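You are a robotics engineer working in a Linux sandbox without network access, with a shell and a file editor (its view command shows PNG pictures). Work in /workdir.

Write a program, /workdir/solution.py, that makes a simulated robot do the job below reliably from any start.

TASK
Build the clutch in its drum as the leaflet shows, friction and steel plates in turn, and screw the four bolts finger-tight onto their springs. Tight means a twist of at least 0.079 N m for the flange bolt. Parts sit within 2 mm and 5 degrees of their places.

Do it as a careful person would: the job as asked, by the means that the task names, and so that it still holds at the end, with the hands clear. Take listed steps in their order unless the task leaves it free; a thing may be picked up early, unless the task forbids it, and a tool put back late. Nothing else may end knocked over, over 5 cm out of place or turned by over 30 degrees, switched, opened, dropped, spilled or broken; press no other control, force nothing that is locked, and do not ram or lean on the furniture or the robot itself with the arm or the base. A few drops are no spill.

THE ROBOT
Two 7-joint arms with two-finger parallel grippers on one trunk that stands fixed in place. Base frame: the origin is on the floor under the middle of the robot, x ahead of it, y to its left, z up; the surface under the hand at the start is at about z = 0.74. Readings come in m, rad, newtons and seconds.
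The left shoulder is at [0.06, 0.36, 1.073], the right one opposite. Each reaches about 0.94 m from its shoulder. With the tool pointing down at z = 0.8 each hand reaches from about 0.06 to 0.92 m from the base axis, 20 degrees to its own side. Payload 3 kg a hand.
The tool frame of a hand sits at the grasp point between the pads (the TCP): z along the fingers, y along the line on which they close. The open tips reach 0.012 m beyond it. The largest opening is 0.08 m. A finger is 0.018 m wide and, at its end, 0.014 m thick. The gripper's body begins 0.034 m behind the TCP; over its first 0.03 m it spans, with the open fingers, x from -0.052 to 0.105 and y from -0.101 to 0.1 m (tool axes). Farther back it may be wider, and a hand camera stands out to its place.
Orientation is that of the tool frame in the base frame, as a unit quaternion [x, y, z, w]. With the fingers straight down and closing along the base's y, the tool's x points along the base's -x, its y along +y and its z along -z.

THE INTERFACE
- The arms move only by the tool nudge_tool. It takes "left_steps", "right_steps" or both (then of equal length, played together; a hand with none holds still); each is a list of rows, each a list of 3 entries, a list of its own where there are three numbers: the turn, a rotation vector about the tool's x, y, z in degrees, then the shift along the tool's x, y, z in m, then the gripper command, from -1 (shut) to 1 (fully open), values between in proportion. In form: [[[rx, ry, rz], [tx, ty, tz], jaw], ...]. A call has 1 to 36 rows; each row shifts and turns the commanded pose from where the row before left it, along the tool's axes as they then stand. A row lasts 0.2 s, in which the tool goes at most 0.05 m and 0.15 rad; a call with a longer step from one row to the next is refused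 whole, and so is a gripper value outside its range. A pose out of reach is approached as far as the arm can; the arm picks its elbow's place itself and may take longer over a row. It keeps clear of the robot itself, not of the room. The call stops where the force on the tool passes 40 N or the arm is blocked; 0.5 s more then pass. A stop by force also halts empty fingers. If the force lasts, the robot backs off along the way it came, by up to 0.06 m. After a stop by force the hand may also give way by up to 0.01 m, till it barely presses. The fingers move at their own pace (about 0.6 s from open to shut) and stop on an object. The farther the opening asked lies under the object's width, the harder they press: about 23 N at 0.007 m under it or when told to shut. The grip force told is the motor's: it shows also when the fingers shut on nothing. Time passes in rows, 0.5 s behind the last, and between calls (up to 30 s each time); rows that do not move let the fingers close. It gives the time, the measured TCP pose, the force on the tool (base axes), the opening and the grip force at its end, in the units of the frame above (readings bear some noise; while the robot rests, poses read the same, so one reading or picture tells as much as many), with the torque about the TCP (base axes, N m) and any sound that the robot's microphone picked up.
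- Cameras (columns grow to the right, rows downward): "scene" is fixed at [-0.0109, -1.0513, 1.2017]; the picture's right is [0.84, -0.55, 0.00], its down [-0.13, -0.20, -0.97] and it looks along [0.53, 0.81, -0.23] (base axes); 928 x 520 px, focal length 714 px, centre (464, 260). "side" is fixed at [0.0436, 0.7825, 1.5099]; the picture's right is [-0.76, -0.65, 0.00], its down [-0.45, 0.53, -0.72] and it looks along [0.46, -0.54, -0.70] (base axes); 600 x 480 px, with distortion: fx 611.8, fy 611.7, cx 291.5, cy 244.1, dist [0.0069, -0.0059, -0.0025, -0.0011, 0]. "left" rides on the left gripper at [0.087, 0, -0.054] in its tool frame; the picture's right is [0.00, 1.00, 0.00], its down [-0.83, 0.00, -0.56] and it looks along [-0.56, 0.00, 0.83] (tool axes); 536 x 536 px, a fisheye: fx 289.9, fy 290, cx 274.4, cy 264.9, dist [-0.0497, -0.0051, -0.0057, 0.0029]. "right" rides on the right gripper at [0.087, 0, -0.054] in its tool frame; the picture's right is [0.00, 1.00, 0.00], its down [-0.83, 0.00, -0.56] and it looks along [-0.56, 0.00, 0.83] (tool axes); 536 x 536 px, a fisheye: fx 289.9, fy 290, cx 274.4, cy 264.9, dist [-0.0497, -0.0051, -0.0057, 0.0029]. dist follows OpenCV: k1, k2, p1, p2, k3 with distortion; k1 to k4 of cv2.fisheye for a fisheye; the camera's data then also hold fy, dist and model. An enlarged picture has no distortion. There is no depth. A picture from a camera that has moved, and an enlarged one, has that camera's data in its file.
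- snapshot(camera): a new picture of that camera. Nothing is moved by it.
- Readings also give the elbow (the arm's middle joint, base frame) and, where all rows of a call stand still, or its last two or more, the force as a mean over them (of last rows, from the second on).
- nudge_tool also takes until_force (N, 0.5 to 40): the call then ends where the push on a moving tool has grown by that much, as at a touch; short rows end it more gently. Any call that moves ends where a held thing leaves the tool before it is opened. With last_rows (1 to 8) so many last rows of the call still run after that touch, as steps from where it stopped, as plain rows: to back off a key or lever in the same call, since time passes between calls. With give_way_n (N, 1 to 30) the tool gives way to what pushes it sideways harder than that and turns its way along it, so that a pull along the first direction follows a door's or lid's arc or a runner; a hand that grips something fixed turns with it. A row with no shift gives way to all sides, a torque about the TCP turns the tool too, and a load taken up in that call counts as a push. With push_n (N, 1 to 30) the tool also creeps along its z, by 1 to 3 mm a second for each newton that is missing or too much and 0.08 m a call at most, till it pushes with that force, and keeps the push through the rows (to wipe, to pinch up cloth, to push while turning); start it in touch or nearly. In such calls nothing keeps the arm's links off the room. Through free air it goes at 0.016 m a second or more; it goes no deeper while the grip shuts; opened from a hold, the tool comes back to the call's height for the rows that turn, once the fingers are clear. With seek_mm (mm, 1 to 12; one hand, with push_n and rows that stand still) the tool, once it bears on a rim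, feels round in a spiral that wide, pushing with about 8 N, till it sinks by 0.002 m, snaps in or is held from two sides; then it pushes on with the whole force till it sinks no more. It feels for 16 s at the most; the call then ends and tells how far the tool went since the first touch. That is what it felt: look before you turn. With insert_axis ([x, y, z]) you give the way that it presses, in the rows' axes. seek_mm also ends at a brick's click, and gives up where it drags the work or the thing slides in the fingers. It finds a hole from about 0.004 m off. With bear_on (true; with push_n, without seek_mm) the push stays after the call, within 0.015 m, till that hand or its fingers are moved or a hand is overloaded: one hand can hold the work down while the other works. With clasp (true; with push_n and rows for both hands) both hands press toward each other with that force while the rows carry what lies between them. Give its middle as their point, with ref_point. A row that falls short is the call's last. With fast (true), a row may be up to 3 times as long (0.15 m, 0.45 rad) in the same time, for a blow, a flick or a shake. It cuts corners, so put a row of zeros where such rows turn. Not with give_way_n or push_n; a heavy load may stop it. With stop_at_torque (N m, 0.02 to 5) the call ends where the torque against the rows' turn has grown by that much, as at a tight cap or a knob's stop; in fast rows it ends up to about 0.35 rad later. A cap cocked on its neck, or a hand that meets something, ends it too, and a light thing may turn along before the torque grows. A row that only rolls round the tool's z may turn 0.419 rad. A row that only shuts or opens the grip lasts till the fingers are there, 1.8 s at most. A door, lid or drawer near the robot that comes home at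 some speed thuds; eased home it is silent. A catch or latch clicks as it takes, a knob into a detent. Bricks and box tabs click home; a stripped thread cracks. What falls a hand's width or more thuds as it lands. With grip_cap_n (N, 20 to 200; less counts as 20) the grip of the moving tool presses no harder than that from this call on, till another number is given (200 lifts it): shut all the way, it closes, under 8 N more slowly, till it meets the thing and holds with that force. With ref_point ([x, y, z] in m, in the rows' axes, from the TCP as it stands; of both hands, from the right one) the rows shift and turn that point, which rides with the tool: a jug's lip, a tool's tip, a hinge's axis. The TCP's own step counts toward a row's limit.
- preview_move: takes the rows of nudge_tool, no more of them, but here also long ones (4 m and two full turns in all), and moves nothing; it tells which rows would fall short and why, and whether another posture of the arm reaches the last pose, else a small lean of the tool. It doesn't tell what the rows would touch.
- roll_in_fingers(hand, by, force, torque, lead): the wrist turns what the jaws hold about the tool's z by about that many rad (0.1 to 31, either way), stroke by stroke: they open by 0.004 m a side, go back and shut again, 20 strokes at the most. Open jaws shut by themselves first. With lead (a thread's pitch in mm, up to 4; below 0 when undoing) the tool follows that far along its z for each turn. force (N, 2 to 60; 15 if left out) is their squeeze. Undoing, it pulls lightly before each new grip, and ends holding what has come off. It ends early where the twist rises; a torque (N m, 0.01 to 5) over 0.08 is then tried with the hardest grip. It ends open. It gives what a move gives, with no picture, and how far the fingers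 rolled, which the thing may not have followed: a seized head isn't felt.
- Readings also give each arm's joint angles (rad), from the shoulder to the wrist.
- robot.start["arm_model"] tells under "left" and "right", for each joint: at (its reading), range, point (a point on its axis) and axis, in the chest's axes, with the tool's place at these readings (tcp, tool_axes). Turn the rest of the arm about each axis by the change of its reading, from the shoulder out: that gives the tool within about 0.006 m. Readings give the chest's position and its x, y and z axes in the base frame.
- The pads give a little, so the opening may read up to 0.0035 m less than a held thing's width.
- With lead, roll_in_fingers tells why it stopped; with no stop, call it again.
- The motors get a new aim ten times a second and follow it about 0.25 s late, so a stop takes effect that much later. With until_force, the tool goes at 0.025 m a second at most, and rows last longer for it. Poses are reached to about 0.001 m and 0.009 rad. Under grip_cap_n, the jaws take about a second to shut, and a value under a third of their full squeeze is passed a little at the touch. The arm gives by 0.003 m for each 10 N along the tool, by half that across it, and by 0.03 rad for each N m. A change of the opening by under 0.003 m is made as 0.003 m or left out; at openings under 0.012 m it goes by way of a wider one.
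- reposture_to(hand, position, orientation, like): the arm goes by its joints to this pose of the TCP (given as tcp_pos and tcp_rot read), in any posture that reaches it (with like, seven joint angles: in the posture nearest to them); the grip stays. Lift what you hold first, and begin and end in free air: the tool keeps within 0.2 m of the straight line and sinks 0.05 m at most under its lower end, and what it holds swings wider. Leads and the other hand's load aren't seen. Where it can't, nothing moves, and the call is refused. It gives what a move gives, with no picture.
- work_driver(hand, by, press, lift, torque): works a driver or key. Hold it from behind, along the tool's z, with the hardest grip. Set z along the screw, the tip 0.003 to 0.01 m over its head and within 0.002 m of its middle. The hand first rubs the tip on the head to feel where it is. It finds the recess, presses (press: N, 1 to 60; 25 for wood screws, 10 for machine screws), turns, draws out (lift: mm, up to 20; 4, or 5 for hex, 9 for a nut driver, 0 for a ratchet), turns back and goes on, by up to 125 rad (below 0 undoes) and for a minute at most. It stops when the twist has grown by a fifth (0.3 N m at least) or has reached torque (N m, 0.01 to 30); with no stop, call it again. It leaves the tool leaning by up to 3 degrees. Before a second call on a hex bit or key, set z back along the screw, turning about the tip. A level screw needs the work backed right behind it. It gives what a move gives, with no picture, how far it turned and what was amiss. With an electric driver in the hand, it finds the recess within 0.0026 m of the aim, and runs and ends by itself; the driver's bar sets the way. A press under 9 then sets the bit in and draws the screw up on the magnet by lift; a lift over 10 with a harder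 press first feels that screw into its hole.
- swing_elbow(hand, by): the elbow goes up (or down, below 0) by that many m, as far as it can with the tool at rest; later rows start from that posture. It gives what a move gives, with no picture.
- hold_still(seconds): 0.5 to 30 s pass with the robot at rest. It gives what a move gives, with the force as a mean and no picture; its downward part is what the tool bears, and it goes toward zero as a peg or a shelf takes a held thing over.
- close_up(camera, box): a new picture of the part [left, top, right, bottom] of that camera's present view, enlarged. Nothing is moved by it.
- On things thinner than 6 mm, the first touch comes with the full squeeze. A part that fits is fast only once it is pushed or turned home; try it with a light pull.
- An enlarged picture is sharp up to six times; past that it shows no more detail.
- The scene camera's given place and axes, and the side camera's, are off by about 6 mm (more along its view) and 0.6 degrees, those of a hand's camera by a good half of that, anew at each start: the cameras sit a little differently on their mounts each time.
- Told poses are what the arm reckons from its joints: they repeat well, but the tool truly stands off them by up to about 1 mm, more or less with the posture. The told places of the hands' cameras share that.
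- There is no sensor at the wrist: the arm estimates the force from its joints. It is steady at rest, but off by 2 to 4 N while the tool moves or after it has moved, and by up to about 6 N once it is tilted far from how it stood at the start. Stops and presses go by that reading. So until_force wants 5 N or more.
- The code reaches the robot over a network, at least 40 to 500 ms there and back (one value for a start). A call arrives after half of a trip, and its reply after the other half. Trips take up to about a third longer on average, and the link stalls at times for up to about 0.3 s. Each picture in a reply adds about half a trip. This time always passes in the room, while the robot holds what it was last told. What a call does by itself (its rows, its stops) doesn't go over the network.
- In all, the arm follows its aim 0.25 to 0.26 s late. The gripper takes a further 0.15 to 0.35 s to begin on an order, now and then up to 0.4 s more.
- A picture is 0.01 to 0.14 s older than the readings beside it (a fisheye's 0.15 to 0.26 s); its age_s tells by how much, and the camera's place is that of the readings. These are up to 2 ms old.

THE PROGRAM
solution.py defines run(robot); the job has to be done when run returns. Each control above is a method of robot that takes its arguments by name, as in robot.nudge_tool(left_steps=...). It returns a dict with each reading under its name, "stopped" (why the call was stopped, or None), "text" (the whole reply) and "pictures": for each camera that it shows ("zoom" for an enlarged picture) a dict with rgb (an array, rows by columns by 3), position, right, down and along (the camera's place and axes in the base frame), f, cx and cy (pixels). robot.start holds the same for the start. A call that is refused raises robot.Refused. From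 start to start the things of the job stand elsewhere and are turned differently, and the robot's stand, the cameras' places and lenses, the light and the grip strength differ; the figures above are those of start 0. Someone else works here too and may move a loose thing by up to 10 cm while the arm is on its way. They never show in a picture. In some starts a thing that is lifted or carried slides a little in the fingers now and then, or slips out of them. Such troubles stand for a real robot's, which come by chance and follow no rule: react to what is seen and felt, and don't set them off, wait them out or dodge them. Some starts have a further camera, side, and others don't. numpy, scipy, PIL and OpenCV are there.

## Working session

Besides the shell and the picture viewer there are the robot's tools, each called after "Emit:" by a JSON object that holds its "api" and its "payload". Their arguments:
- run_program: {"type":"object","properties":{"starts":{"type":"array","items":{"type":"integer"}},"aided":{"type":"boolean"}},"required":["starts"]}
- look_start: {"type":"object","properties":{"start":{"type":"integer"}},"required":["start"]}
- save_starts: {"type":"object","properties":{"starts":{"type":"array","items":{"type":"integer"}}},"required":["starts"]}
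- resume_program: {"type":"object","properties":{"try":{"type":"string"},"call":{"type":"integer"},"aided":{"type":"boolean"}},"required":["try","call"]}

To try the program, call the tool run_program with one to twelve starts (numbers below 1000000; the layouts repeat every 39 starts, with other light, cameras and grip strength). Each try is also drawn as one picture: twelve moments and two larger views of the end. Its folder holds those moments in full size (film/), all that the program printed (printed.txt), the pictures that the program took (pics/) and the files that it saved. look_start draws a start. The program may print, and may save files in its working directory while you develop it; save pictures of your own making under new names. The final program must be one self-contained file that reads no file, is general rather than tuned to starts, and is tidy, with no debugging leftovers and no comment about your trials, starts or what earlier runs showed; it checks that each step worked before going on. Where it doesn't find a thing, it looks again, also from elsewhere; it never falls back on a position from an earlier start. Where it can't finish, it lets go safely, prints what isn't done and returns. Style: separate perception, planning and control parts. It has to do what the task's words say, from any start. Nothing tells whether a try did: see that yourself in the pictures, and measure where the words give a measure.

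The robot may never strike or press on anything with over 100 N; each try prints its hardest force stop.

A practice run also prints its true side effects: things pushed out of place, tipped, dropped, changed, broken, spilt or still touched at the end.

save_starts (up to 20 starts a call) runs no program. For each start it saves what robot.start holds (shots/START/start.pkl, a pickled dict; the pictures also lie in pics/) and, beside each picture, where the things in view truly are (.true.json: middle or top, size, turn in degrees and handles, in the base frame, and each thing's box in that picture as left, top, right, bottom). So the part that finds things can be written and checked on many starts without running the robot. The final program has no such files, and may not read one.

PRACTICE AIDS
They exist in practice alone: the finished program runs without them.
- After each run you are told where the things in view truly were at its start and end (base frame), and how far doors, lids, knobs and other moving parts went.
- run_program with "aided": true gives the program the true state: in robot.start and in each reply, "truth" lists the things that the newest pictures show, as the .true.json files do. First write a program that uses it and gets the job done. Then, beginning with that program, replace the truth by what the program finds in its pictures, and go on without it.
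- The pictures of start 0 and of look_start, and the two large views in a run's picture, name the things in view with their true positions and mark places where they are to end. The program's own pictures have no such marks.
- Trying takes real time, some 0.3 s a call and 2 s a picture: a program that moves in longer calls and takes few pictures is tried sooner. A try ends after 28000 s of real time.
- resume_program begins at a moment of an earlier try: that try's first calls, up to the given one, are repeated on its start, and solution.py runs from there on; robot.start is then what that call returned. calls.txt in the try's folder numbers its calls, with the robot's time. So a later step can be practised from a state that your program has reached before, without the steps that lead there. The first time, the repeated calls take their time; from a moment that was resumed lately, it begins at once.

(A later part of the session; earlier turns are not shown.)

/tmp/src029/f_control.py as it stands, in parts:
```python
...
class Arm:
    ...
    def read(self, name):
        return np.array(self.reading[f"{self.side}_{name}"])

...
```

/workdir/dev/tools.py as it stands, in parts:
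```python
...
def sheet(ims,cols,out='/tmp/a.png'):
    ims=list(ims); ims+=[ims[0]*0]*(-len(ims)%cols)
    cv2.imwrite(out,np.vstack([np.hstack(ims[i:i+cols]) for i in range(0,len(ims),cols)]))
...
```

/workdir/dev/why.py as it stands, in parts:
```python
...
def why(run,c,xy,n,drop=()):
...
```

View /tmp/a.png

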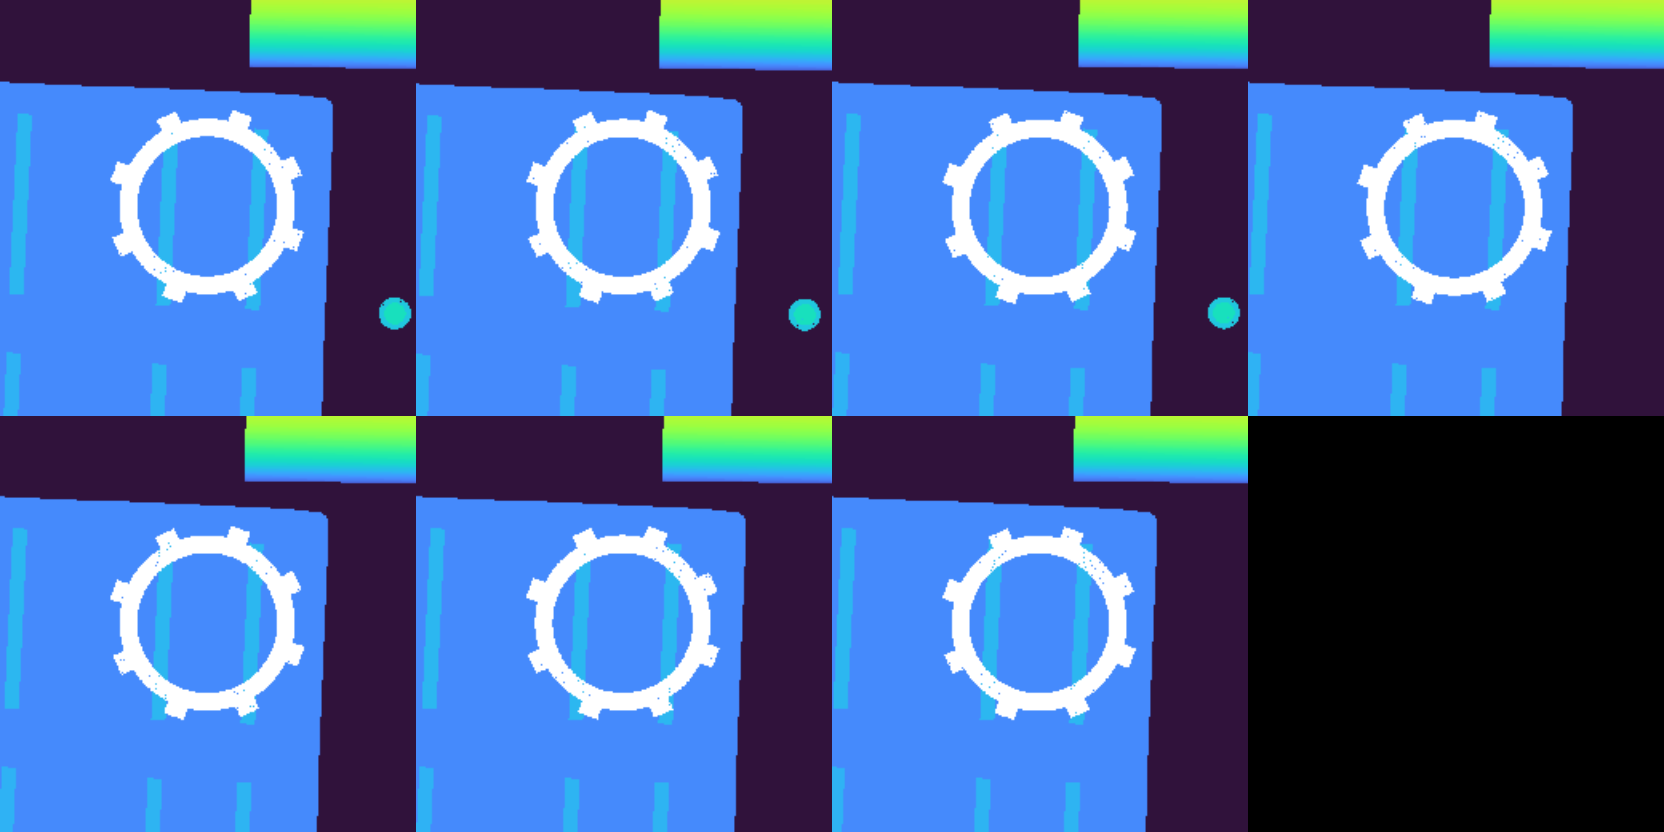

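```bash
cd /workdir && cat dev/lg.sh dev/brief.sh; grep -v "  fit " runs/029_start60/log.txt | awk '{c=substr($1,2)+0} c>=330 && c<=520' | cut -c1-260 | head -90
```

```text
#!/bin/bash
# usage: lg.sh run from_regex [to_regex]
awk -v a="$2" -v b="${3:-ZZZZ}" '$0~a{p=1} p&&$0~b{exit} p' /workdir/runs/$1/log.txt | sed -E "s/ j \(.*//; s/ +/ /g; s/\{'stopped': .stopped in row//; s/; the commanded.*//" | cut -c1-${W:-150} | awk '{k=$1 $2 $4 $5; if($2=="fit" && k==pk){prev=$0} else {if(NR>1)print prev; prev=$0}; pk=k} END{print prev}'
#!/bin/bash
for r in "$@"; do echo "== $r"; grep -E "PART|seek from|SETBACK|EASE|pick |CRASH|DONE|SURVEY|REFUSED" /workdir/runs/$r/log.txt | awk '
$2=="PART"{printf "| %s#%s ",substr($4,1,3),$3; next}
$2=="pick"{ if($6>9 || $4=="right" && $3!="pre") printf "%s:%s:c%.0f%s%s ",$3,substr($4,1,1),$6,($0~/firm/?"":"GRAB"),($0~/seat/?"":">rest"); next}
$2=="seek"{printf "seek "; next}
$2=="EASE"{printf "EASE@%s ",$1; next}
$2=="SURVEY"{printf "survey(%d) ",NF-6; next}
$2=="SETBACK"{ if($0~/left the tool|slipped out/) printf "DROP@%s ",$1; else {c=$1; $1="";$2=""; printf "[%s%s] ",c,substr($0,2,70)}; next}
{printf "%s ",$0}'; echo; done
c332     feel l miss (0.4 -0.1 0.2) F (-1.1 0.9 -0.8) j (0.3 0.9 -0.4 1.7 0.2 0.6 1.2)
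c334     held gap 17.10
c336     slid (-0.7 0.1 0.2 0.1 -0.1 -0.5)
c337     play 0.32 -0.37 0.32
c342     feel l miss (0.3 0.0 0.3) F (0.8 1.7 0.2) j (0.3 0.9 -0.1 1.5 0.0 0.6 0.2)
c342     let go (797.7 150.1 810.2 0.2 0.1) tool (-0.3 9.9)
c349   seated True
c349 PART 8 lifter pin t 847.40 cpu 126.20
c353   pick lif left cost 1.90 grasp 0.00 w 7.90 firm seat (669.1 18.6 774.3 4.6 0.1) -> (797.0 150.3 816.3 -0.0 0.0)
c359     feel l miss (0.9 -0.1 0.5) F (-0.4 0.9 -0.2) j (0.5 0.9 0.0 1.5 -0.0 0.7 0.6)
c361     held gap 6.70
c363     slid (0.1 0.0 -0.0 -0.2 0.2 -0.0)
c364     play 0.34 -0.35 0.33
c369     feel l miss (0.3 -0.4 1.2) F (0.2 1.4 2.4) j (0.3 1.0 0.0 1.1 0.0 1.0 0.3)
c369     let go (797.8 149.6 791.4 0.5 0.3) tool (0.1 0.3)
c376   seated True
c376 PART 9 pressure plate t 909.10 cpu 131.48
c382   pick pre right cost 11.00 grasp 0.00 w 22.90 firm  (827.0 -308.5 773.5 -8.9 7.5) -> (400.0 -0.0 767.1 0.0 0.0)
c386     feel r miss (0.1 0.0 0.2) F (-0.9 -0.6 1.7) j (0.0 1.2 -0.0 0.9 0.1 1.1 0.1)
c388     held gap 22.60
c390     slid (-0.5 -0.0 0.5 0.1 -0.1 -0.1)
c395     ! nudge_tool {'stopped': "stopped in row 3 (right hand): the force on the tool changed by as much as was asked; the commanded pose now lies on the row's line, as far along as the tool got", 'stopped in row 3 (right hand)': "the force on the tool chang
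c395     feel r miss (-0.2 -0.4 0.2) F (-0.6 -0.6 1.7) j (0.8 0.5 0.0 2.4 -0.1 0.3 0.9)
c395     let go (399.8 -0.5 739.8 -0.1 0.2) tool (-0.3 0.3)
c400   pick pre left cost 1.72 grasp 0.00 w 22.90 firm seat (399.3 0.2 767.3 -0.1 0.1) -> (797.0 150.3 821.7 -0.0 0.0)
c403     feel l miss (-0.4 -0.0 0.4) F (-1.3 0.5 -1.4) j (0.3 0.5 0.5 2.3 -0.7 0.4 1.3)
c405     held gap 22.60
c407     slid (-0.0 -0.2 4.5 0.4 0.0 1.6)
c408     play 0.34 -0.35 0.33
c413     ! nudge_tool {'stopped': "stopped in row 6 (left hand): the force on the tool changed by as much as was asked; the commanded pose now lies on the row's line, as far along as the tool got", 'stopped in row 6 (left hand)': "the force on the tool changed
c413     feel l miss (0.1 -0.1 21.4) F (-0.4 1.8 -0.2) j (0.0 1.0 0.4 1.1 -0.4 1.1 0.5)
c413     seek from (797.1 149.8 847.1)
c414     ! nudge_tool {'left_mean force': [-0.52, 1.29, 5.73], 'right_mean force': [0.22, -0.67, 1.1], 'the left tool went since the first touch': [-0.0005, -0.0034, -0.0016]}
c414     seek (796.7 146.6 845.8) (2.4 -0.1 4.2)
c417     slid (0.7 -0.0 -1.6 0.0 -0.1 0.2)
c418     play 0.34 -0.35 0.33
c423     ! nudge_tool {'stopped': "stopped in row 7 (left hand): the force on the tool changed by as much as was asked; the commanded pose now lies on the row's line, as far along as the tool got", 'stopped in row 7 (left hand)': "the force on the tool changed
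c423     feel l miss (1.6 -0.0 21.5) F (-1.6 1.5 0.6) j (0.0 1.0 0.4 1.1 -0.4 1.1 0.5)
c423     seek from (799.2 149.7 845.8)
c424     ! nudge_tool {'left_mean force': [-0.62, 1.23, 5.77], 'right_mean force': [-0.56, -1.05, 0.34], 'the left tool went since the first touch': [-0.0013, -0.0027, -0.0012]}
c424     seek (797.0 147.2 844.4) (0.6 2.7 5.8)
c427     slid (0.1 0.1 -1.2 -0.1 0.3 -0.6)
c428     play 0.34 -0.35 0.33
c431     ! nudge_tool {'stopped': "stopped in row 6 (left hand): the force on the tool changed by as much as was asked; the commanded pose now lies on the row's line, as far along as the tool got", 'stopped in row 6 (left hand)': "the force on the tool changed
c431     feel l miss (0.6 -0.5 21.5) F (0.0 2.1 -0.3) j (0.1 1.0 0.4 1.1 -0.4 1.0 0.5)
c431     seek from (798.3 149.5 844.5)
c432     ! nudge_tool {'left_mean force': [-0.65, 1.32, 5.74], 'right_mean force': [-0.57, -0.99, 1.17], 'the left tool went since the first touch': [0.0028, -0.0003, -0.0007]}
c432     seek (801.4 149.2 843.8) (-1.5 3.4 4.8)
c435     slid (0.1 0.0 -0.7 -0.0 0.1 -0.1)
c436     play 0.34 -0.35 0.33
c441     ! nudge_tool {'stopped': "stopped in row 6 (left hand): the force on the tool changed by as much as was asked; the commanded pose now lies on the row's line, as far along as the tool got", 'stopped in row 6 (left hand)': "the force on the tool changed
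c441     feel l miss (-0.1 -0.4 21.7) F (-0.5 1.3 0.0) j (0.1 1.0 0.3 1.1 -0.3 1.0 0.4)
c441     seek from (797.6 149.5 843.9)
c442     ! nudge_tool {'left_mean force': [-0.66, 1.12, 5.73], 'right_mean force': [-0.71, -0.75, 1.02], 'the left tool went since the first touch': [0.0002, -0.0031, 0.0]}
c442     seek (797.9 146.6 843.8) (1.2 3.5 5.9)
c443 SETBACK the pressure plate does not go into its place
c448     ! nudge_tool {'stopped': "stopped in row 9 (left hand): the force on the tool changed by as much as was asked; the commanded pose now lies on the row's line, as far along as the tool got", 'stopped in row 9 (left hand)': "the force on the tool changed
c448     feel l miss (-0.6 -0.0 3.6) F (0.0 1.1 -2.1) j (0.4 0.5 0.4 2.4 -0.6 0.4 0.7)
c448     let go (399.3 -0.1 740.8 -30.0 0.1) tool (-29.0 0.4)
c455   seated False
c488 SURVEY level 740.13 rails 7 spr(490,169,L1,0.88) spr(523,286,L1,0.84) spr(786,15,L2,0.84) spr(723,199,L0,0.82) bol(703,73,L0,0.75) bol(525,79,L0,0.70) bol(519,-94,L1,0.65) pre(400,-0,L0,0.54) bol(780,289,L68,0.77)
c488 PART 9 pressure plate t 1203.90 cpu 155.17
c490   pick pre left cost 2.05 grasp 0.00 w 22.90 firm seat (399.6 0.2 767.5 -96.4 0.2) -> (797.0 150.3 821.7 -0.0 0.0)
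c496     feel l miss (-0.9 0.3 0.0) F (-0.3 1.3 -1.1) j (0.2 0.5 0.5 2.3 -0.7 0.4 -0.4)
c498     held gap 22.60
c500     slid (-0.2 0.1 0.1 -0.1 0.0 -0.1)
c501     play 0.34 -0.35 0.33
c506     feel l miss (0.1 -0.4 1.2) F (-1.1 1.8 -0.1) j (0.2 1.0 0.2 1.1 -0.2 1.0 0.4)
c506     let go (797.6 149.2 795.1 0.4 0.1) tool (0.5 0.1)
c513   seated True
c513 PART 10 spring t 1265.90 cpu 160.77
c517   pick spr left cost 1.56 grasp 0.00 w 16.40 firm seat (489.3 170.7 767.3 2.5 0.8) -> (777.9 169.4 831.5 -0.0 0.0)
c520     feel l miss (0.9 0.3 -0.2) F (-1.5 0.5 -0.6) j (0.2 0.4 0.2 2.4 -0.3 0.3 0.6)
```

```bash
cd /workdir && grep -v "  fit " runs/029_start63/log.txt | awk '{c=substr($1,2)+0} c>=325 && c<=660' | cut -c1-220 | head -90
```

```text
c325     feel l miss (0.1 0.1 1.2) F (-0.7 0.0 3.0) j (0.4 0.8 -0.3 1.6 0.3 0.8 -0.0)
c325     let go (747.3 249.3 791.4 0.0 0.2) tool (-0.1 0.6)
c332   seated True
c332 PART 9 pressure plate t 697.50 cpu 115.90
c335   pick pre right cost 9.64 grasp 0.00 w 22.90 firm  (770.8 -153.7 776.6 -45.0 0.1) -> (380.0 -0.0 766.9 0.0 0.0)
c341     feel r miss (0.3 0.5 0.2) F (-0.8 1.4 1.2) j (0.3 1.0 -0.1 1.3 0.1 0.8 1.0)
c343     ! nudge_tool {'stopped': 'stopped in row 5 (right hand): the held thing left the tool; the commanded pose is now the measured one', 'stopped in row 5 (right hand)': 'the held thing left the tool; the commanded p
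c343 SETBACK a part slipped out of the right hand
c376 SURVEY level 739.93 rails 7 spr(484,220,L3,0.88) bol(729,326,L1,0.80) spr(781,331,L2,0.78) spr(477,157,L2,0.77) bol(451,317,L2,0.72) bol(465,408,L1,0.72) bol(815,286,L1,0.71) spr(681,386,L2,0.69) pre(770,-153,L0,0.8
c376 PART 9 pressure plate t 767.60 cpu 126.08
c379   pick pre right cost 9.64 grasp 0.00 w 22.90 firm  (770.5 -153.5 776.5 44.9 0.1) -> (380.0 -0.0 766.9 0.0 0.0)
c383     feel r miss (-0.1 -0.1 0.3) F (-1.7 0.5 1.2) j (0.2 1.0 0.0 1.3 -0.1 0.8 -0.5)
c385     ! nudge_tool {'stopped': 'stopped in row 5 (right hand): the held thing left the tool; the commanded pose is now the measured one', 'stopped in row 5 (right hand)': 'the held thing left the tool; the commanded p
c385 SETBACK a part slipped out of the right hand
c422 SURVEY level 739.93 rails 7 spr(781,331,L2,0.82) bol(729,326,L1,0.77) spr(475,157,L2,0.77) bol(451,317,L2,0.74) bol(464,408,L1,0.69) spr(681,386,L2,0.68) spr(481,221,L2,0.68) bol(815,285,L2,0.73) pre(770,-153,L0,0.7
c422 PART 9 pressure plate t 846.00 cpu 138.08
c425   pick pre right cost 9.94 grasp 0.00 w 22.90 firm  (770.5 -153.1 776.5 134.8 0.1) -> (380.0 -0.0 766.9 0.0 0.0)
c431     feel r miss (-0.1 0.3 0.5) F (-1.0 1.1 1.3) j (0.2 1.0 0.2 1.3 -0.2 0.8 -2.0)
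c433     held gap 22.80
c436     slid (-0.1 -0.0 -0.0 0.0 0.1 -0.1)
c438     ! nudge_tool {'stopped': 'stopped in row 7 (right hand): the held thing left the tool; the commanded pose is now the measured one', 'stopped in row 7 (right hand)': 'the held thing left the tool; the commanded p
c438 SETBACK a part slipped out of the right hand
c471 SURVEY level 739.93 rails 7 spr(781,331,L2,0.86) spr(478,157,L2,0.82) bol(729,326,L1,0.78) spr(484,220,L2,0.76) bol(451,318,L2,0.74) spr(681,387,L2,0.73) bol(465,408,L2,0.72) bol(815,285,L2,0.63) pre(377,1,L0,0.80)
c471 PART 9 pressure plate t 936.00 cpu 149.08
c473   pick pre left cost 1.32 grasp 0.00 w 22.90 firm seat (378.9 -0.0 767.0 -0.2 0.1) -> (746.4 249.5 821.5 -0.2 0.0)
c477     feel l miss (0.5 0.2 -0.4) F (-1.9 0.0 0.2) j (0.7 0.5 0.1 2.4 -0.2 0.3 1.0)
c479     held gap 22.80
c480     ! nudge_tool {'stopped': 'stopped in row 4 (left hand): the held thing left the tool; the commanded pose is now the measured one', 'stopped in row 4 (left hand)': 'the held thing left the tool; the commanded pos
c480 SETBACK a part slipped out of the left hand
c489   seated False
c518 SURVEY level 739.93 rails 7 spr(483,221,L3,0.89) bol(729,326,L0,0.79) spr(477,157,L2,0.77) spr(781,332,L2,0.73) bol(450,315,L2,0.72) bol(463,406,L1,0.72) spr(680,384,L1,0.69) bol(815,285,L1,0.68) pre(379,7,L0,0.74)
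c518 PART 9 pressure plate t 1010.10 cpu 162.61
c520   pick pre left cost 1.32 grasp 0.00 w 22.90 firm seat (379.9 6.0 767.0 -1.0 0.2) -> (746.4 249.5 821.5 -0.2 0.0)
c524     feel l miss (0.0 0.1 0.2) F (-0.4 0.4 0.5) j (0.5 0.5 0.3 2.4 -0.4 0.3 1.1)
c526     held gap 22.80
c528     slid (0.2 -0.1 -0.1 0.1 0.1 -0.0)
c529     play 0.35 -0.29 0.19
c534     feel l miss (0.7 -0.2 1.1) F (-2.0 0.3 2.3) j (-0.0 0.8 0.2 1.6 -0.2 0.8 0.3)
c534     let go (747.6 249.0 794.6 0.0 0.1) tool (0.0 0.4)
c541   seated True
c541 PART 10 spring t 1066.10 cpu 168.75
c545   pick spr left cost 1.42 grasp 0.00 w 16.40 firm seat (476.0 156.7 767.4 -0.0 0.3) -> (765.6 268.5 831.3 -75.2 0.0)
c551     feel l miss (-0.1 -0.3 0.1) F (-0.9 0.5 1.1) j (0.2 0.4 0.2 2.5 -0.3 0.3 0.7)
c553     held gap 15.80
c555     slid (-0.2 0.0 0.4 -0.1 0.0 0.0)
c556     play 0.35 -0.30 0.12
c561     feel l miss (-0.3 -0.4 1.1) F (-1.2 -1.1 3.6) j (-0.2 0.8 0.4 1.5 -0.4 0.9 -1.0)
c561     let go (765.6 268.1 804.0 -75.1 0.1) tool (-75.3 0.2)
c568   seated True
c568 PART 11 spring t 1128.30 cpu 176.22
c572   pick spr left cost 1.69 grasp 0.00 w 16.40 firm seat (482.2 220.6 766.8 1.5 0.7) -> (727.4 268.7 831.3 -0.2 0.0)
c576     feel l miss (-0.2 0.2 0.4) F (-1.0 -0.1 0.5) j (0.1 0.4 0.1 2.5 -0.3 0.2 0.6)
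c578     held gap 16.20
c580     slid (-0.1 -0.2 -0.3 0.4 -0.3 -0.0)
c581     play 0.30 -0.24 0.32
c586     feel l miss (0.4 -0.4 1.3) F (-0.8 0.9 3.6) j (-0.0 0.7 0.2 1.7 -0.2 0.8 0.2)
c586     let go (728.3 267.9 804.2 -0.2 0.4) tool (-0.3 0.5)
c593   seated True
c593 PART 12 spring t 1178.90 cpu 183.39
c597   pick spr left cost 1.40 grasp 0.00 w 16.40 firm seat (681.6 385.3 767.3 -17.5 0.4) -> (727.2 230.5 831.3 -0.2 0.0)
c603     feel l miss (0.2 0.3 -0.6) F (0.0 -0.3 0.9) j (-0.2 0.7 0.2 1.9 -0.2 0.6 -0.2)
c604 SETBACK the fingers did not close on the spring
c636 SURVEY level 739.93 rails 7 bol(729,326,L0,0.79) spr(781,332,L2,0.74) bol(464,408,L1,0.73) bol(451,318,L2,0.70) bol(815,285,L0,0.67) spr(731,358,L2,0.74)
c636 PART 12 spring t 1243.60 cpu 195.77
c640   pick spr left cost 1.75 grasp 0.00 w 16.40 firm seat (732.4 356.9 766.6 -77.5 1.3) -> (727.2 230.5 831.3 -0.2 0.0)
c643     feel l miss (0.4 -0.6 -0.0) F (-0.3 -0.1 0.4) j (-0.2 0.9 0.3 1.6 -0.4 0.7 -1.1)
c645     held gap 15.50
c647     slid (-0.5 0.2 -0.1 -0.8 -1.1 -0.0)
c648     play 0.23 -0.15 0.44
c653     feel l miss (0.2 -0.4 2.6) F (-2.3 -0.3 6.1) j (0.1 0.7 0.2 1.6 -0.1 0.8 0.3)
c653     let go (728.1 229.6 805.4 0.3 0.0) tool (0.5 1.6)
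c660   seated True
c660 PART 13 spring t 1299.70 cpu 203.18
```

```bash
cd /workdir && awk '{c=substr($1,2)+0} c>=376 && c<=420' runs/029_start60/log.txt | grep " fit " | cut -c1-160; cat dev/show.py; cat src/c_vision.py
```

```text
c376     fit 231 lifter [128, 129] (797.3 149.9 791.9 -0.0 0.1) s 0.83 
c382     fit 232 pressu [130, 131] (825.2 -305.6 746.7 81.1 7.5) s 0.75 
c384     fit 233 pressu [132] (825.6 -305.4 746.3 81.1 7.4) s 0.76 
c390     fit 234 pressu [133] (400.9 -0.1 763.7 -0.0 0.1) s 0.77 
c400     fit 235 pressu [134] (399.3 0.1 740.4 90.0 0.1) s 0.82 
c402     fit 236 pressu [135] (399.2 0.3 740.3 90.0 0.1) s 0.80 
c407     fit 237 pressu [136] (797.4 149.7 825.4 -1.6 0.3) s 0.59 
c408     fit 238 drum [137] (797.1 150.3 740.6 0.0 0.0) s 0.72 
c417     fit 239 pressu [138] (796.8 149.9 832.4 -0.0 0.1) s 0.56 
c418     fit 240 drum [139] (797.0 150.0 740.8 0.0 0.0) s 0.70 
# usage: show.py run cols k items...   (item: fN fit, vN view)
exec(open('/workdir/dev/tools.py').read())
run,cols,k=sys.argv[1],int(sys.argv[2]),float(sys.argv[3]); d=sorted(glob.glob(ROOT+f'runs/{run}'))[0]
F=pickle.load(open(d+'/fits.pkl','rb')) if os.path.exists(d+'/fits.pkl') else []
S={s.name:s for s in globals().values() if isinstance(s,Shape)}; ims=[]
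for it in sys.argv[4:]:
    a,_,b=it[1:].partition('-')
    for n in range(int(a),int(b or a)+1):
        new=[draw(loadview(run,n),k=k)] if it[0]=='v' else [draw(loadview(run,i),[Thing(S[F[n][0]],F[n][1])],k=k) for i in F[n][2]]
        for im in new: cv2.putText(im,it[0]+str(n),(3,14),0,.5,(0,255,255))
        ims+=new
sheet(ims,cols)


# ======================================================================================
# Perception: fitting shapes to the edges in enlarged pictures of the hand cameras
# ======================================================================================

DIRECTIONS = 12


def disc(radius):
    size = 2 * max(1, round(radius)) + 1
    return cv2.getStructuringElement(cv2.MORPH_ELLIPSE, (size, size))


def contours(mask):
    return cv2.findContours(mask, cv2.RETR_EXTERNAL, cv2.CHAIN_APPROX_SIMPLE)[0]


def filled(mask, closing):
    """The mask without specks, narrow gaps and holes."""
    mask = cv2.morphologyEx(cv2.morphologyEx(np.uint8(mask), cv2.MORPH_OPEN, disc(1)), cv2.MORPH_CLOSE, disc(closing))
    return cv2.drawContours(mask, contours(mask), -1, 1, -1)


class Thing:
    """A shape at a pose. Support is the share of its edges that the pictures bore out; seat is its place in the drum."""

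    def __init__(self, shape, pose, support=0.0, seat=None):
        self.shape, self.pose, self.support, self.seat = shape, pose, support, seat

    @property
    def middle(self):
        return carry(self.pose, self.shape.height / 2 * Z)

    def outline(self, margin=0.0):
        """Points round the thing, `margin` away from it."""
        corners = carry(self.pose, self.shape.hull)
        return corners + margin * unit(corners - self.middle)


class View:
    """An enlarged picture together with the pose and opening of the hand that took it."""

    def __init__(self, picture, tool, mount, gap, table_colour):
        self.rgb = picture["rgb"]
        self.image = cv2.GaussianBlur(self.rgb.astype(np.float32), (0, 0), 0.8)
        self.focal, self.centre = picture["f"], np.array([picture["cx"], picture["cy"]]) - 0.5
        self.size = np.array(self.image.shape[1::-1])
        self.tool, self.camera, self.gap = tool, tool @ mount, gap
        self.table_colour, self.distances, self.blue_view = table_colour, None, None

    def chroma(self):
        """How much redder and how much bluer than the table each pixel is, as log ratios to green."""
        logs = np.log((cv2.GaussianBlur(self.image, (0, 0), 0.8) + 6) / (self.table_colour + 6))
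        return logs[..., 0] - logs[..., 1], logs[..., 2] - logs[..., 1]

    def colours(self):
        red, blue = self.chroma()
        yellow = (red > 0.12) & (blue < -0.1 - 1.7 * red)
        wood, paint = (red > 0.27) & (blue < -0.1 - 0.7 * red) & ~yellow, (red > 0.75) & (blue > -0.55)
        return {"blue": (blue > 0.15) & (blue - red > 0.25), "yellow": yellow, "red": paint, "wood": wood,
                "brown": (red > 0.52) & (blue < -0.45) & ~yellow, "grey": (red - blue > 0.2) & ~wood & ~paint}

    def of_mask(self, mask):
        """The same view with nothing in it but the mask."""
        view = copy.copy(self)
        view.image = cv2.GaussianBlur(np.float32(np.dstack([100 * mask] * 3)), (0, 0), 1.5)
        view.distances, view.blue_view = None, view
        return view

    def showing(self, shape, point):
        """The view in which that shape is fitted: for a spring, the filled patches of its blue."""
        if shape is SPRING and self.blue_view is None:
            self.blue_view = self.of_mask(filled(self.chroma()[1] > 0.11, 2 * self.scale(point)))
        return self.blue_view if shape is SPRING else self

    def project(self, points):
        seen = (points - place(self.camera)) @ self.camera[:3, :3]
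        return seen[..., :2] / np.maximum(seen[..., 2:], 1.0) * self.focal + self.centre

    def point_at(self, pixels, level):
        """Where the lines of sight through the pixels meet that level."""
        rays = ((pixels - self.centre) / self.focal) @ self.camera[:3, :2].T + axis(self.camera)
        return place(self.camera) + rays * (level - self.camera[2, 3]) / rays[..., 2:]

    def scale(self, point):
        """Pixels to the mm at that point."""
        return self.focal / max(20.0, (point - place(self.camera)) @ axis(self.camera))

    def scale_at(self, level):
        return self.scale(self.point_at(self.size / 2, level))

    def within(self, pixels, border=3):
        return ((pixels > border) & (pixels < self.size - 1 - border)).all(-1)

    def normals(self, points, tangents):
        along = unit(self.project(points + 0.1 * tangents) - self.project(points))
        return np.c_[-along[:, 1], along[:, 0]]

    def clear(self, points, others=()):
        """Which points neither the hand nor one of the other things hides."""
        to_tool = inverse(self.tool)
        hidden = hidden_by_boxes(hand_boxes(self.gap), carry(to_tool, points), place(to_tool @ self.camera))
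        for other in others:
            back = inverse(other.pose)
            hidden |= hidden_by_tubes(other.shape.tubes, carry(back, points), place(back @ self.camera))
        return ~hidden

    def edges_of(self, shape, pose, others=()):
        edges = shape.edges(place(inverse(pose) @ self.camera))
        points, tangents = carry(pose, edges[:, :3]), edges[:, 3:] @ pose[:3, :3].T
        clear = self.clear(points, others)
        return points[clear], tangents[clear]

    def edge_distances(self):
        """For each edge direction, every pixel's distance to the nearest edge of about that direction."""
        if self.distances is None:
            fine = broad = np.zeros((2, 1, 1), np.float32)
            for channel in cv2.split(self.image):
                smooth = cv2.GaussianBlur(np.sqrt(channel + 4), (0, 0), 1.0)
                slopes = np.stack([cv2.Sobel(smooth, cv2.CV_32F, *order, scale=100) for order in ((1, 0), (0, 1))])
                stronger = (slopes * slopes).sum(0) > (fine * fine).sum(0)
                fine = np.where(stronger, slopes, fine)
                broad = np.where(stronger, [cv2.GaussianBlur(slope, (0, 0), 3.0) for slope in slopes], broad)
            grain, (dx, dy) = max(4.0, np.percentile(length(fine - broad, axis=0), 35)), fine
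            found = cv2.Canny(dx.astype(np.int16), dy.astype(np.int16), 2.5 * grain, 4 * grain, L2gradient=True) > 0
            found &= length(fine, axis=0) - length(broad, axis=0) > 1.6 * grain
            direction = np.degrees(np.arctan2(dy, dx))
            self.distances = np.stack([
                cv2.distanceTransform(np.uint8(~(found & (abs(wrap(direction - 180 * k / DIRECTIONS, 180)) < 18))),
                                      cv2.DIST_L2, 3).clip(0, 255).round().astype(np.uint8) for k in range(DIRECTIONS)])
        return self.distances

    def likeness(self, points, tangents, offsets, tolerance):
        """For each offset, the sum over the shifted edge points of how near to a like edge they lie (0 to 1)."""
        normals = self.normals(points, tangents)
        bins = np.round(np.arctan2(normals[:, 1], normals[:, 0]) / np.pi * DIRECTIONS).astype(int) % DIRECTIONS
        start = ((points - place(self.camera)) @ self.camera[:3, :3]).astype(np.float32)
        moves = (offsets @ self.camera[:3, :3]).astype(np.float32)
        zoom = np.float32(self.focal) / np.maximum(moves[:, None, 2] + start[:, 2], 1)
        columns, rows = (((moves[:, None, k] + start[:, k]) * zoom + np.float32(self.centre[k] + 0.5)).astype(np.int32)
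                         for k in (0, 1))
        inside = (columns > 0) & (columns < self.size[0]) & (rows > 0) & (rows < self.size[1])
        distance = self.edge_distances().ravel()[((bins * self.size[1] + rows) * self.size[0] + columns) * inside]
        worth = np.clip(1 - np.arange(256, dtype=np.float32) / tolerance, 0, 1)
        return (worth[distance] * inside).sum(1)

    def edge_offsets(self, points, tangents, reach):
        """Along each edge point's normal: the offset to the picture's edge, the normal, and whether there is one."""
        pixels, normals = self.project(points), self.normals(points, tangents)
        steps = np.arange(-np.ceil(reach) - 1, np.ceil(reach) + 1.01, 0.5)
        profile = 0
        for aside in (-1.5, 0, 1.5):
            at = (pixels + aside * normals[:, ::-1] * (1, -1))[:, None] + normals[:, None] * steps[:, None]
            profile += cv2.remap(self.image, at.astype(np.float32), None, cv2.INTER_CUBIC,
                                 borderMode=cv2.BORDER_REPLICATE) / 3
        slope = length(profile[:, 2:] - profile[:, :-2], axis=2)
        before, here, after, steps = slope[:, :-2], slope[:, 1:-1], slope[:, 2:], steps[2:-2]
        merit = ((here >= after) & (here > before)) * here / (here + 12) * np.exp(-(steps / reach) ** 2)
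        best = np.arange(len(points)), merit.argmax(1)
        bend = np.minimum(before[best] - 2 * here[best] + after[best], -1e-6)
        offsets = steps[best[1]] + 0.25 * (before[best] - after[best]) / bend
        found = (merit[best] > 0) & (here[best] > 2.0) & self.within(pixels)
        return np.where(found, offsets, 0.0), normals, found


def pull_of_edges(view, points, tangents, frame, reach):
    """Normal equations for the small move (shift, turn) of `frame` that brings the points onto the edges."""
    if len(points) == 0:
        return np.zeros((6, 6)), np.zeros(6)
    offsets, normals, found = view.edge_offsets(points, tangents, reach)
    pixels = view.project(points)
    ways = [np.tile(way, (len(points), 1)) for way in frame[:3, :3].T]
    ways += [np.radians(np.cross(way, points - place(frame))) for way in ways]
    slopes = np.stack([((view.project(points + 0.01 * way) - pixels) * normals).sum(1) / 0.01 for way in ways], 1)
    weights = found / (1 + (offsets / (0.3 * reach)) ** 2) ** 2 / (0.5 * reach) ** 2
    return slopes.T @ (slopes * weights[:, None]), slopes.T @ (weights * offsets)


def settle_pose(start, slack, pulls, reaches):
    """Gauss-Newton steps from a pose that is trusted to within slack (three shifts, three turns)."""
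    pose, trust = start, np.diag(1 / np.square(np.asarray(slack, float)))
    for reach in reaches:
        strayed = inverse(start) @ pose
        matrix, vector = trust.copy(), -trust @ np.r_[place(strayed), rotation_of(strayed)]
        for more_matrix, more_vector in pulls(pose, reach):
            matrix, vector = matrix + more_matrix, vector + more_vector
        step = np.linalg.solve(matrix, vector)
        pose = pose @ shift(step[:3]) @ turn(step[3:])
    return pose


def support_of(shape, pose, views, others=()):
    borne, total = 0.0, 0
    for view in views:
        points, tangents = view.edges_of(shape, pose, others)
        shown = view.within(view.project(points))
        tolerance = max(3.0, shape.blur * view.scale(place(pose)))
        borne += view.likeness(points[shown], tangents[shown], np.zeros((1, 3)), tolerance)[0]
        total += max(shown.sum(), len(points) / 2, 12)
    return borne / total


def best_of(things):
    return max(things, key=lambda thing: thing.support, default=None)


def refine(shape, pose, views, slack, others=(), reach=1.5):
    """The thing whose edges best fit the views, from a pose that is good to about `reach`."""
    def pulls(at, share):
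        return [pull_of_edges(view, *view.edges_of(shape, at, others), at, max(2.0, share * reach * view.scale(place(at))))
                for view in views]

    pose = settle_pose(pose, slack, pulls, (1.2, 1, 0.8, 0.6, 0.5, 0.35, 0.25, 0.2, 0.2))
    return Thing(shape, pose, support_of(shape, pose, views, others))


def locate(shape, guesses, offsets, step, views, slack, others=(), tries=4):
    """The best fit among the guessed poses, each shifted by all the offsets, which lie `step` apart."""
    views, merits = [view.showing(shape, place(guesses[0])) for view in views], []
    for guess in guesses:
        borne, total = 0.0, 12
        for view in views:
            points, tangents = view.edges_of(shape, guess, others)
            some = np.random.default_rng(0).permutation(len(points))[:120]
            tolerance = max(3.0, 1.5 * step * view.scale(place(guess)))
            borne, total = borne + view.likeness(points[some], tangents[some], offsets, tolerance), total + len(some)
        merits.append(borne / total)
    merits, fits = np.array(merits), []
    for _ in range(tries):
        which, where = np.unravel_index(merits.argmax(), merits.shape)
        merits[which, length(offsets - offsets[where], axis=1) < 2.1 * step] = -1
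        fits.append(refine(shape, shift(offsets[where]) @ guesses[which], views, slack, others, step))
    return best_of(fits)


def polished(thing, views, slack, others=()):
    """A fit that has been jolted a few times, so that it does not stay caught on edges next to the right ones."""
    shape = thing.shape
    views, sizes = [view.showing(shape, thing.middle) for view in views], np.repeat((1, 57 / shape.radius), 3)
    for jolt in np.random.default_rng(0).normal(size=(10, 6)) * np.minimum(sizes, slack):
        jolted = thing.pose @ shift(jolt[:3]) @ turn(jolt[3:])
        thing = best_of([thing, refine(shape, jolted, views, slack, others, 1.5 if shape.small else 3)])
    return thing


def find_mount(views):
    """Where the camera sits on the hand, from views of the fingers that were made with the nominal mount."""
    def fingers(view, error):
        edges, frame = finger_edges(view.gap), view.tool @ error
        return carry(frame, edges[:, :3]), edges[:, 3:] @ frame[:3, :3].T

    def merit(error, offsets, tolerance):
        return sum(view.likeness(*fingers(view, error), offsets @ view.tool[:3, :3].T, tolerance) for view in views)

    def pulls(error, reach):
        return [pull_of_edges(view, *fingers(view, error), view.tool @ error, reach) for view in views]

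    offsets = grid(1.0, 9, 9, 9) * (1, 1, 2) @ CAMERA_MOUNT[:3, :3].T
    merits, fits = merit(np.eye(4), offsets, 10.0), []
    for _ in range(4):
        best = offsets[merits.argmax()]
        merits[length(offsets - best, axis=1) < 2.5] = -1
        fits.append(settle_pose(shift(best), (5, 5, 5, 0.5, 0.5, 0.5), pulls, (10, 8, 6, 5, 4, 3, 3, 2, 2, 2)))
    error = max(fits, key=lambda fit: merit(fit, np.zeros((1, 3)), 3.0)[0])
    shown = sum(view.within(view.project(fingers(view, error)[0])).sum() for view in views)
    return inverse(error) @ CAMERA_MOUNT, merit(error, np.zeros((1, 3)), 3.0)[0] / max(shown, 1)


def find_twist(thing, views):
    """By how much the camera is turned about the upright, from how a large thing seems to shift between two views."""
    first, second = (locate(thing.shape, [thing.pose], grid(1.5, 5, 5, 6), 1.5, [view], (5, 5, 5, 5, 5, 5)) for view in views)
    base = place(views[1].camera) - place(views[0].camera)
    twist = np.degrees(np.cross(base, second.middle - first.middle)[2] / (base @ base))
    return twist if min(first.support, second.support) > 0.45 and abs(twist) < 2 else 0.0


def overhead(tiles, low, high, level, scale=2.2):
    """Joins views from one place into a view straight down on the rectangle from corner low to corner high."""
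    eye = place(tiles[0].camera)
    camera = shift(eye) @ DOWN @ turn(-90 * Z)
    size = tuple(int(side) for side in scale * np.subtract(high, low)[::-1])
    focal, centre = scale * (eye[2] - level), scale * (high - eye[:2])[::-1]
    rays = inverse([[focal, 0, centre[0] - 0.5], [0, focal, centre[1] - 0.5], [0, 0, 1]])
    total = 0
    for tile in tiles:
        lens = np.array([[tile.focal, 0, tile.centre[0]], [0, tile.focal, tile.centre[1]], [0, 0, 1]])
        weight = np.outer(np.hanning(tile.size[1]), np.hanning(tile.size[0])).astype(np.float32)[..., None] ** 2
        total += cv2.warpPerspective(np.dstack([tile.rgb * weight, weight]),
                                     lens @ tile.camera[:3, :3].T @ camera[:3, :3] @ rays, size,
                                     flags=cv2.INTER_LINEAR | cv2.WARP_INVERSE_MAP)
    picture = {"rgb": total[..., :3] / (total[..., 3:] + 1e-20), "f": focal, "cx": centre[0], "cy": centre[1]}
    return View(picture, tiles[0].tool, inverse(tiles[0].tool) @ camera, tiles[0].gap, tiles[0].table_colour)


def table_colour_in(view):
    """The table is the bluer half of a survey view."""
    pixels = view.image[::4, ::4].reshape(-1, 3)
    blueness = (pixels[:, 2] + 6) / (pixels[:, 0] + 6)
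    return np.median(pixels[blueness > np.median(blueness)], axis=0)
```

```bash
cd /workdir && python dev/show.py 029_start60 2 1.1 f236 f237
```

```text
(no output)
```

View /tmp/a.png

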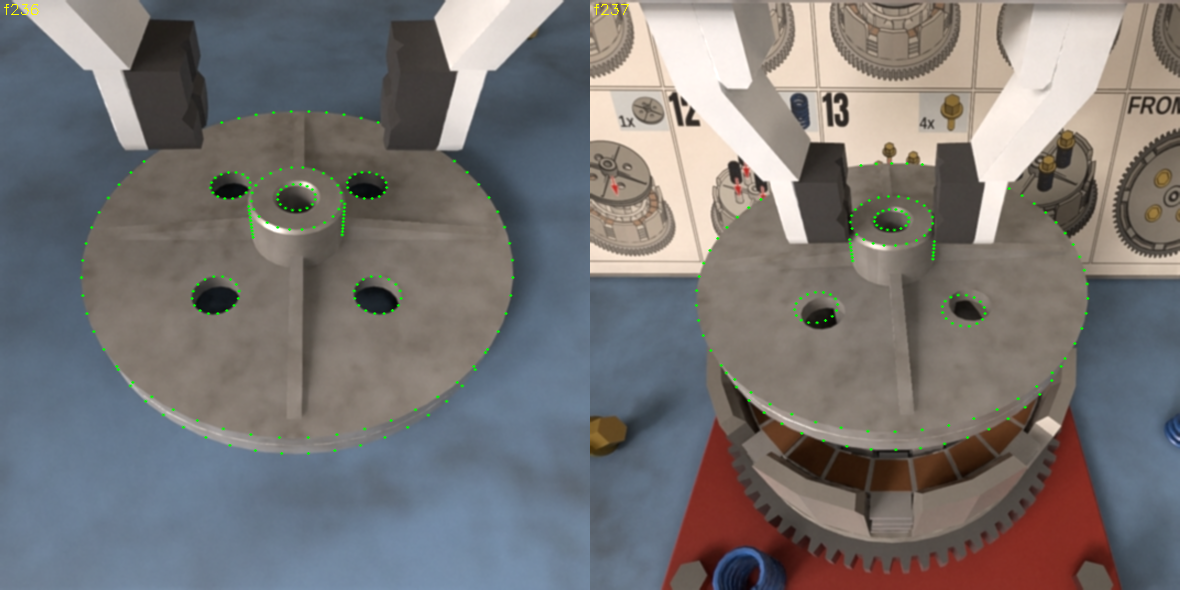

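```bash
cd /workdir && grep -v "  fit " runs/029_start155/log.txt | awk '{c=substr($1,2)+0} c>=425 && c<=720' | cut -c1-230 | sed -E "s/ j \(.*//; s/\{'stopped': .stopped in row//; s/; the commanded.*//" | head -90; grep -E "SURVEY|pick" runs/029_start155/log.txt | head -4 | cut -c1-600
```

```text
c425     slid (-0.0 -0.1 -0.1 0.1 0.1 0.3)
c426     play -0.18 0.21 0.25
c431     feel l miss (0.3 0.6 0.8) F (-0.6 -0.8 1.7)
c431     let go (746.6 201.2 793.8 0.2 0.2) tool (0.6 0.3)
c438   seated True
c438 PART 10 spring t 1083.20 cpu 159.40
c442   pick spr left cost 41.05 grasp 27.56 w 29.25   (801.5 95.9 761.8 -30.0 10.0) -> (401.5 17.5 762.8 30.0 10.0)
c448     feel l miss (0.0 -0.6 0.1) F (0.9 2.1 0.1)
c449 SETBACK the fingers did not close on the spring
c489 SURVEY level 739.38 rails 7 bol(686,319,L1,0.81) bol(664,103,L1,0.73) spr(778,315,L2,0.73) spr(623,242,L2,0.72) spr(643,305,L2,0.69) bol(455,115,L1,0.63) bol(499,38,L2,0.78) spr(807,101,L90,0.73)
c489 PART 10 spring t 1198.80 cpu 183.66
c497   pick spr left cost 1.35 grasp 0.00 w 16.40 firm seat (642.6 303.2 766.8 0.0 1.3) -> (726.9 219.9 830.8 -0.0 0.0)
c502     feel l miss (-0.6 -0.8 -0.0) F (0.1 0.4 1.6)
c504     held gap 15.40
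c506     slid (-0.7 0.0 0.4 -0.2 -1.0 -0.0)
c507     play -0.07 0.29 0.35
c512     feel l miss (-0.3 -0.2 0.8) F (0.0 0.3 3.8)
c512     let go (727.0 219.5 803.3 0.5 0.2) tool (0.5 1.0)
c519   seated True
c519 PART 11 spring t 1286.60 cpu 206.43
c523   pick spr left cost 1.35 grasp 0.00 w 16.40 firm seat (623.2 241.4 766.9 -6.0 0.7) -> (726.9 181.7 830.8 -0.0 0.0)
c527     feel l miss (0.7 0.2 0.3) F (-1.3 1.0 1.5)
c529     held gap 15.60
c531     slid (-0.6 -0.0 0.0 -0.1 -0.2 -0.0)
c532     play -0.15 0.31 0.26
c537     feel l miss (0.3 0.6 0.9) F (-0.1 0.5 3.6)
c537     let go (727.9 182.3 803.3 0.2 0.4) tool (0.3 0.3)
c544   seated True
c544 PART 12 spring t 1349.10 cpu 218.00
c548   pick spr left cost 2.06 grasp 0.00 w 16.40 firm seat (778.8 315.9 766.5 42.5 1.3) -> (765.1 219.9 830.8 -0.0 0.0)
c554     feel l miss (0.1 0.2 -0.3) F (0.1 0.4 1.2)
c556     held gap 15.90
c558     slid (-0.7 -0.0 0.4 0.0 -1.1 0.0)
c559     play -0.13 0.28 0.37
c563     feel l miss (-0.2 0.4 0.7) F (-0.5 0.5 2.6)
c563     let go (765.2 220.3 803.1 0.3 0.2) tool (0.3 1.4)
c570   seated True
c570 PART 13 spring t 1417.10 cpu 229.54
c570 SETBACK the spring cannot be brought to the drum
c609 SURVEY level 739.38 rails 7 bol(686,319,L1,0.80) bol(664,102,L1,0.70) bol(456,114,L2,0.64) bol(499,39,L1,0.79) spr(806,101,L90,0.71)
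c609 PART 13 spring t 1492.10 cpu 242.63
c613   pick spr left cost 40.92 grasp 27.11 w 27.44   (805.2 97.4 761.3 -30.0 10.0) -> (401.7 17.2 762.5 30.0 10.0)
c619     feel l miss (0.3 0.1 -0.1) F (0.5 0.8 0.7)
c620     ! nudge_tool  1 (left hand): the held thing left the tool
c620 SETBACK a part slipped out of the left hand
c660 SURVEY level 739.38 rails 7 bol(686,320,L0,0.75) bol(664,105,L1,0.72) bol(498,40,L0,0.69) bol(455,115,L0,0.73) spr(815,102,L92,0.80)
c660 PART 13 spring t 1600.00 cpu 259.34
c665   pick spr left cost 43.78 grasp 27.94 w 15.76   (811.0 98.5 761.2 152.7 24.8) -> (400.9 -135.2 762.4 2.7 24.8)
c669     feel l miss (0.5 0.3 0.7) F (-1.3 1.9 1.2)
c671     held gap 14.90
c675     feel l miss (0.9 -0.7 2.0) F (0.0 -1.4 5.8)
c675     let go (387.9 -141.2 747.1 3.6 91.1) tool (-0.7 24.4)
c682   pick spr left cost 13.65 grasp 8.77 w 16.40 firm seat (417.3 -141.1 754.4 2.0 45.0) -> (765.1 188.7 833.6 -90.0 45.0)
c687     feel l miss (-0.4 0.0 0.2) F (-2.3 -1.9 1.3)
c689     held gap 15.80
c692     slid (-0.8 -0.1 0.7 0.3 -0.4 -0.3)
c693     play -0.13 0.28 0.37
c698     feel l miss (0.5 -0.1 0.7) F (0.9 -2.4 8.4)
c698     let go (766.0 181.1 803.6 -89.8 0.3) tool (-89.9 44.9)
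c705   seated True
c705 PART 14 bolt t 1735.30 cpu 274.69
c709   pick bol left cost 0.41 grasp 0.00 w 12 firm seat (455.4 115.6 771.8 -4.7 0.1) -> (726.9 219.9 849.7 -0.0 0.0)
c715     feel l miss (0.3 0.2 -0.1) F (-0.9 1.0 1.0)
c717     held gap 11.20
c719     slid (-0.5 -0.2 0.3 0.3 -0.3 -0.0)
c720     play -0.13 0.28 0.37
c65 SURVEY level 739.38 rails 7 ste(605,-175,L0,0.84) ste(605,-35,L0,0.82) ste(757,-35,L0,0.82) fri(605,430,L0,0.80) fri(755,432,L1,0.77) pre(780,-195,L0,0.77) fri(758,579,L1,0.66) hub(534,280,L0,0.66) fri(605,578,L0,0.52) lif(492,-79,L0,0.91) spr(777,316,L4,0.73) bol(686,318,L1,0.73) spr(642,302,L3,0.72) bol(501,38,L2,0.72) bol(667,103,L1,0.71) spr(802,99,L89,0.66) spr(624,242,L1,0.72) bol(455,116,L0,0.72)
c67   pick hub left cost 1.12 grasp 0.00 w 64.40 firm seat (530.9 281.5 781.1 35.9 0.3) -> (746.0 200.8 814.9 45.0 0.0)
c87   pick fri left cost 0.97 grasp 0.00 w 17.50 firm seat (657.4 431.5 765.8 -90.1 0.1) -> (746.0 253.3 818.5 -0.0 0.0)
c110   pick ste left cost 1.02 grasp 0.00 w 13.20 firm seat (558.2 -38.0 765.2 -85.0 0.1) -> (746.0 153.4 819.0 -0.0 0.0)
```

```bash
cd /workdir && cat > /tmp/t1.py <<'EOF'
__name__='x'
exec(open('/workdir/dev/why.py').read())
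ims=[]
for c,n in ((65,0),(438,10),(570,13),(660,13)):
    ims.append(why('029_start155',c,(803,99),n))
sheet([cv2.resize(i,None,fx=1.6,fy=1.6) for i in ims],4)
EOF
python /tmp/t1.py; dev/brief.sh 028_start38 028_start77 028_start116
```

```text
029_start155 spring [802.73 111.5  747.59 -91.92  89.1 ] axis [-0.03 -1.    0.02] drum [746.   200.79] leaf [842.44 200.     0.01]
   left {'finger': 7936, 'hand': 504} 0 []
   right {'finger': 7936, 'hand': 504} 0 []
029_start155 spring [803.52 111.4  747.68 -90.83  91.35] axis [-0.06 -1.   -0.02] drum [746.   200.79] leaf [842.44 200.     0.01]
   left {'finger': 8138, 'hand': 374} 0 []
   right {'finger': 8138, 'hand': 374} 0 []
029_start155 spring [803.01 112.98 747.46 -73.    93.56] axis [ 0.29 -0.95 -0.06] drum [746.   200.79] leaf [842.44 200.     0.01]
   left {'finger': 8402, 'hand': 150} 0 []
   right {'finger': 8402, 'hand': 150} 0 []
029_start155 spring [803.17 108.61 747.45 -29.56  91.5 ] axis [ 0.87 -0.48 -0.03] drum [746.   200.79] leaf [842.44 200.     0.01]
   left {'finger': 8652, 'hand': 4} 0 []
   right {'finger': 8652, 'hand': 4} 0 []
== 028_start38
survey(18) spr:l:c40GRAB>rest 
== 028_start77
survey(18) spr:l:c38GRAB>rest 
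== 028_start116
survey(18) spr:l:c38GRAB>rest 
```

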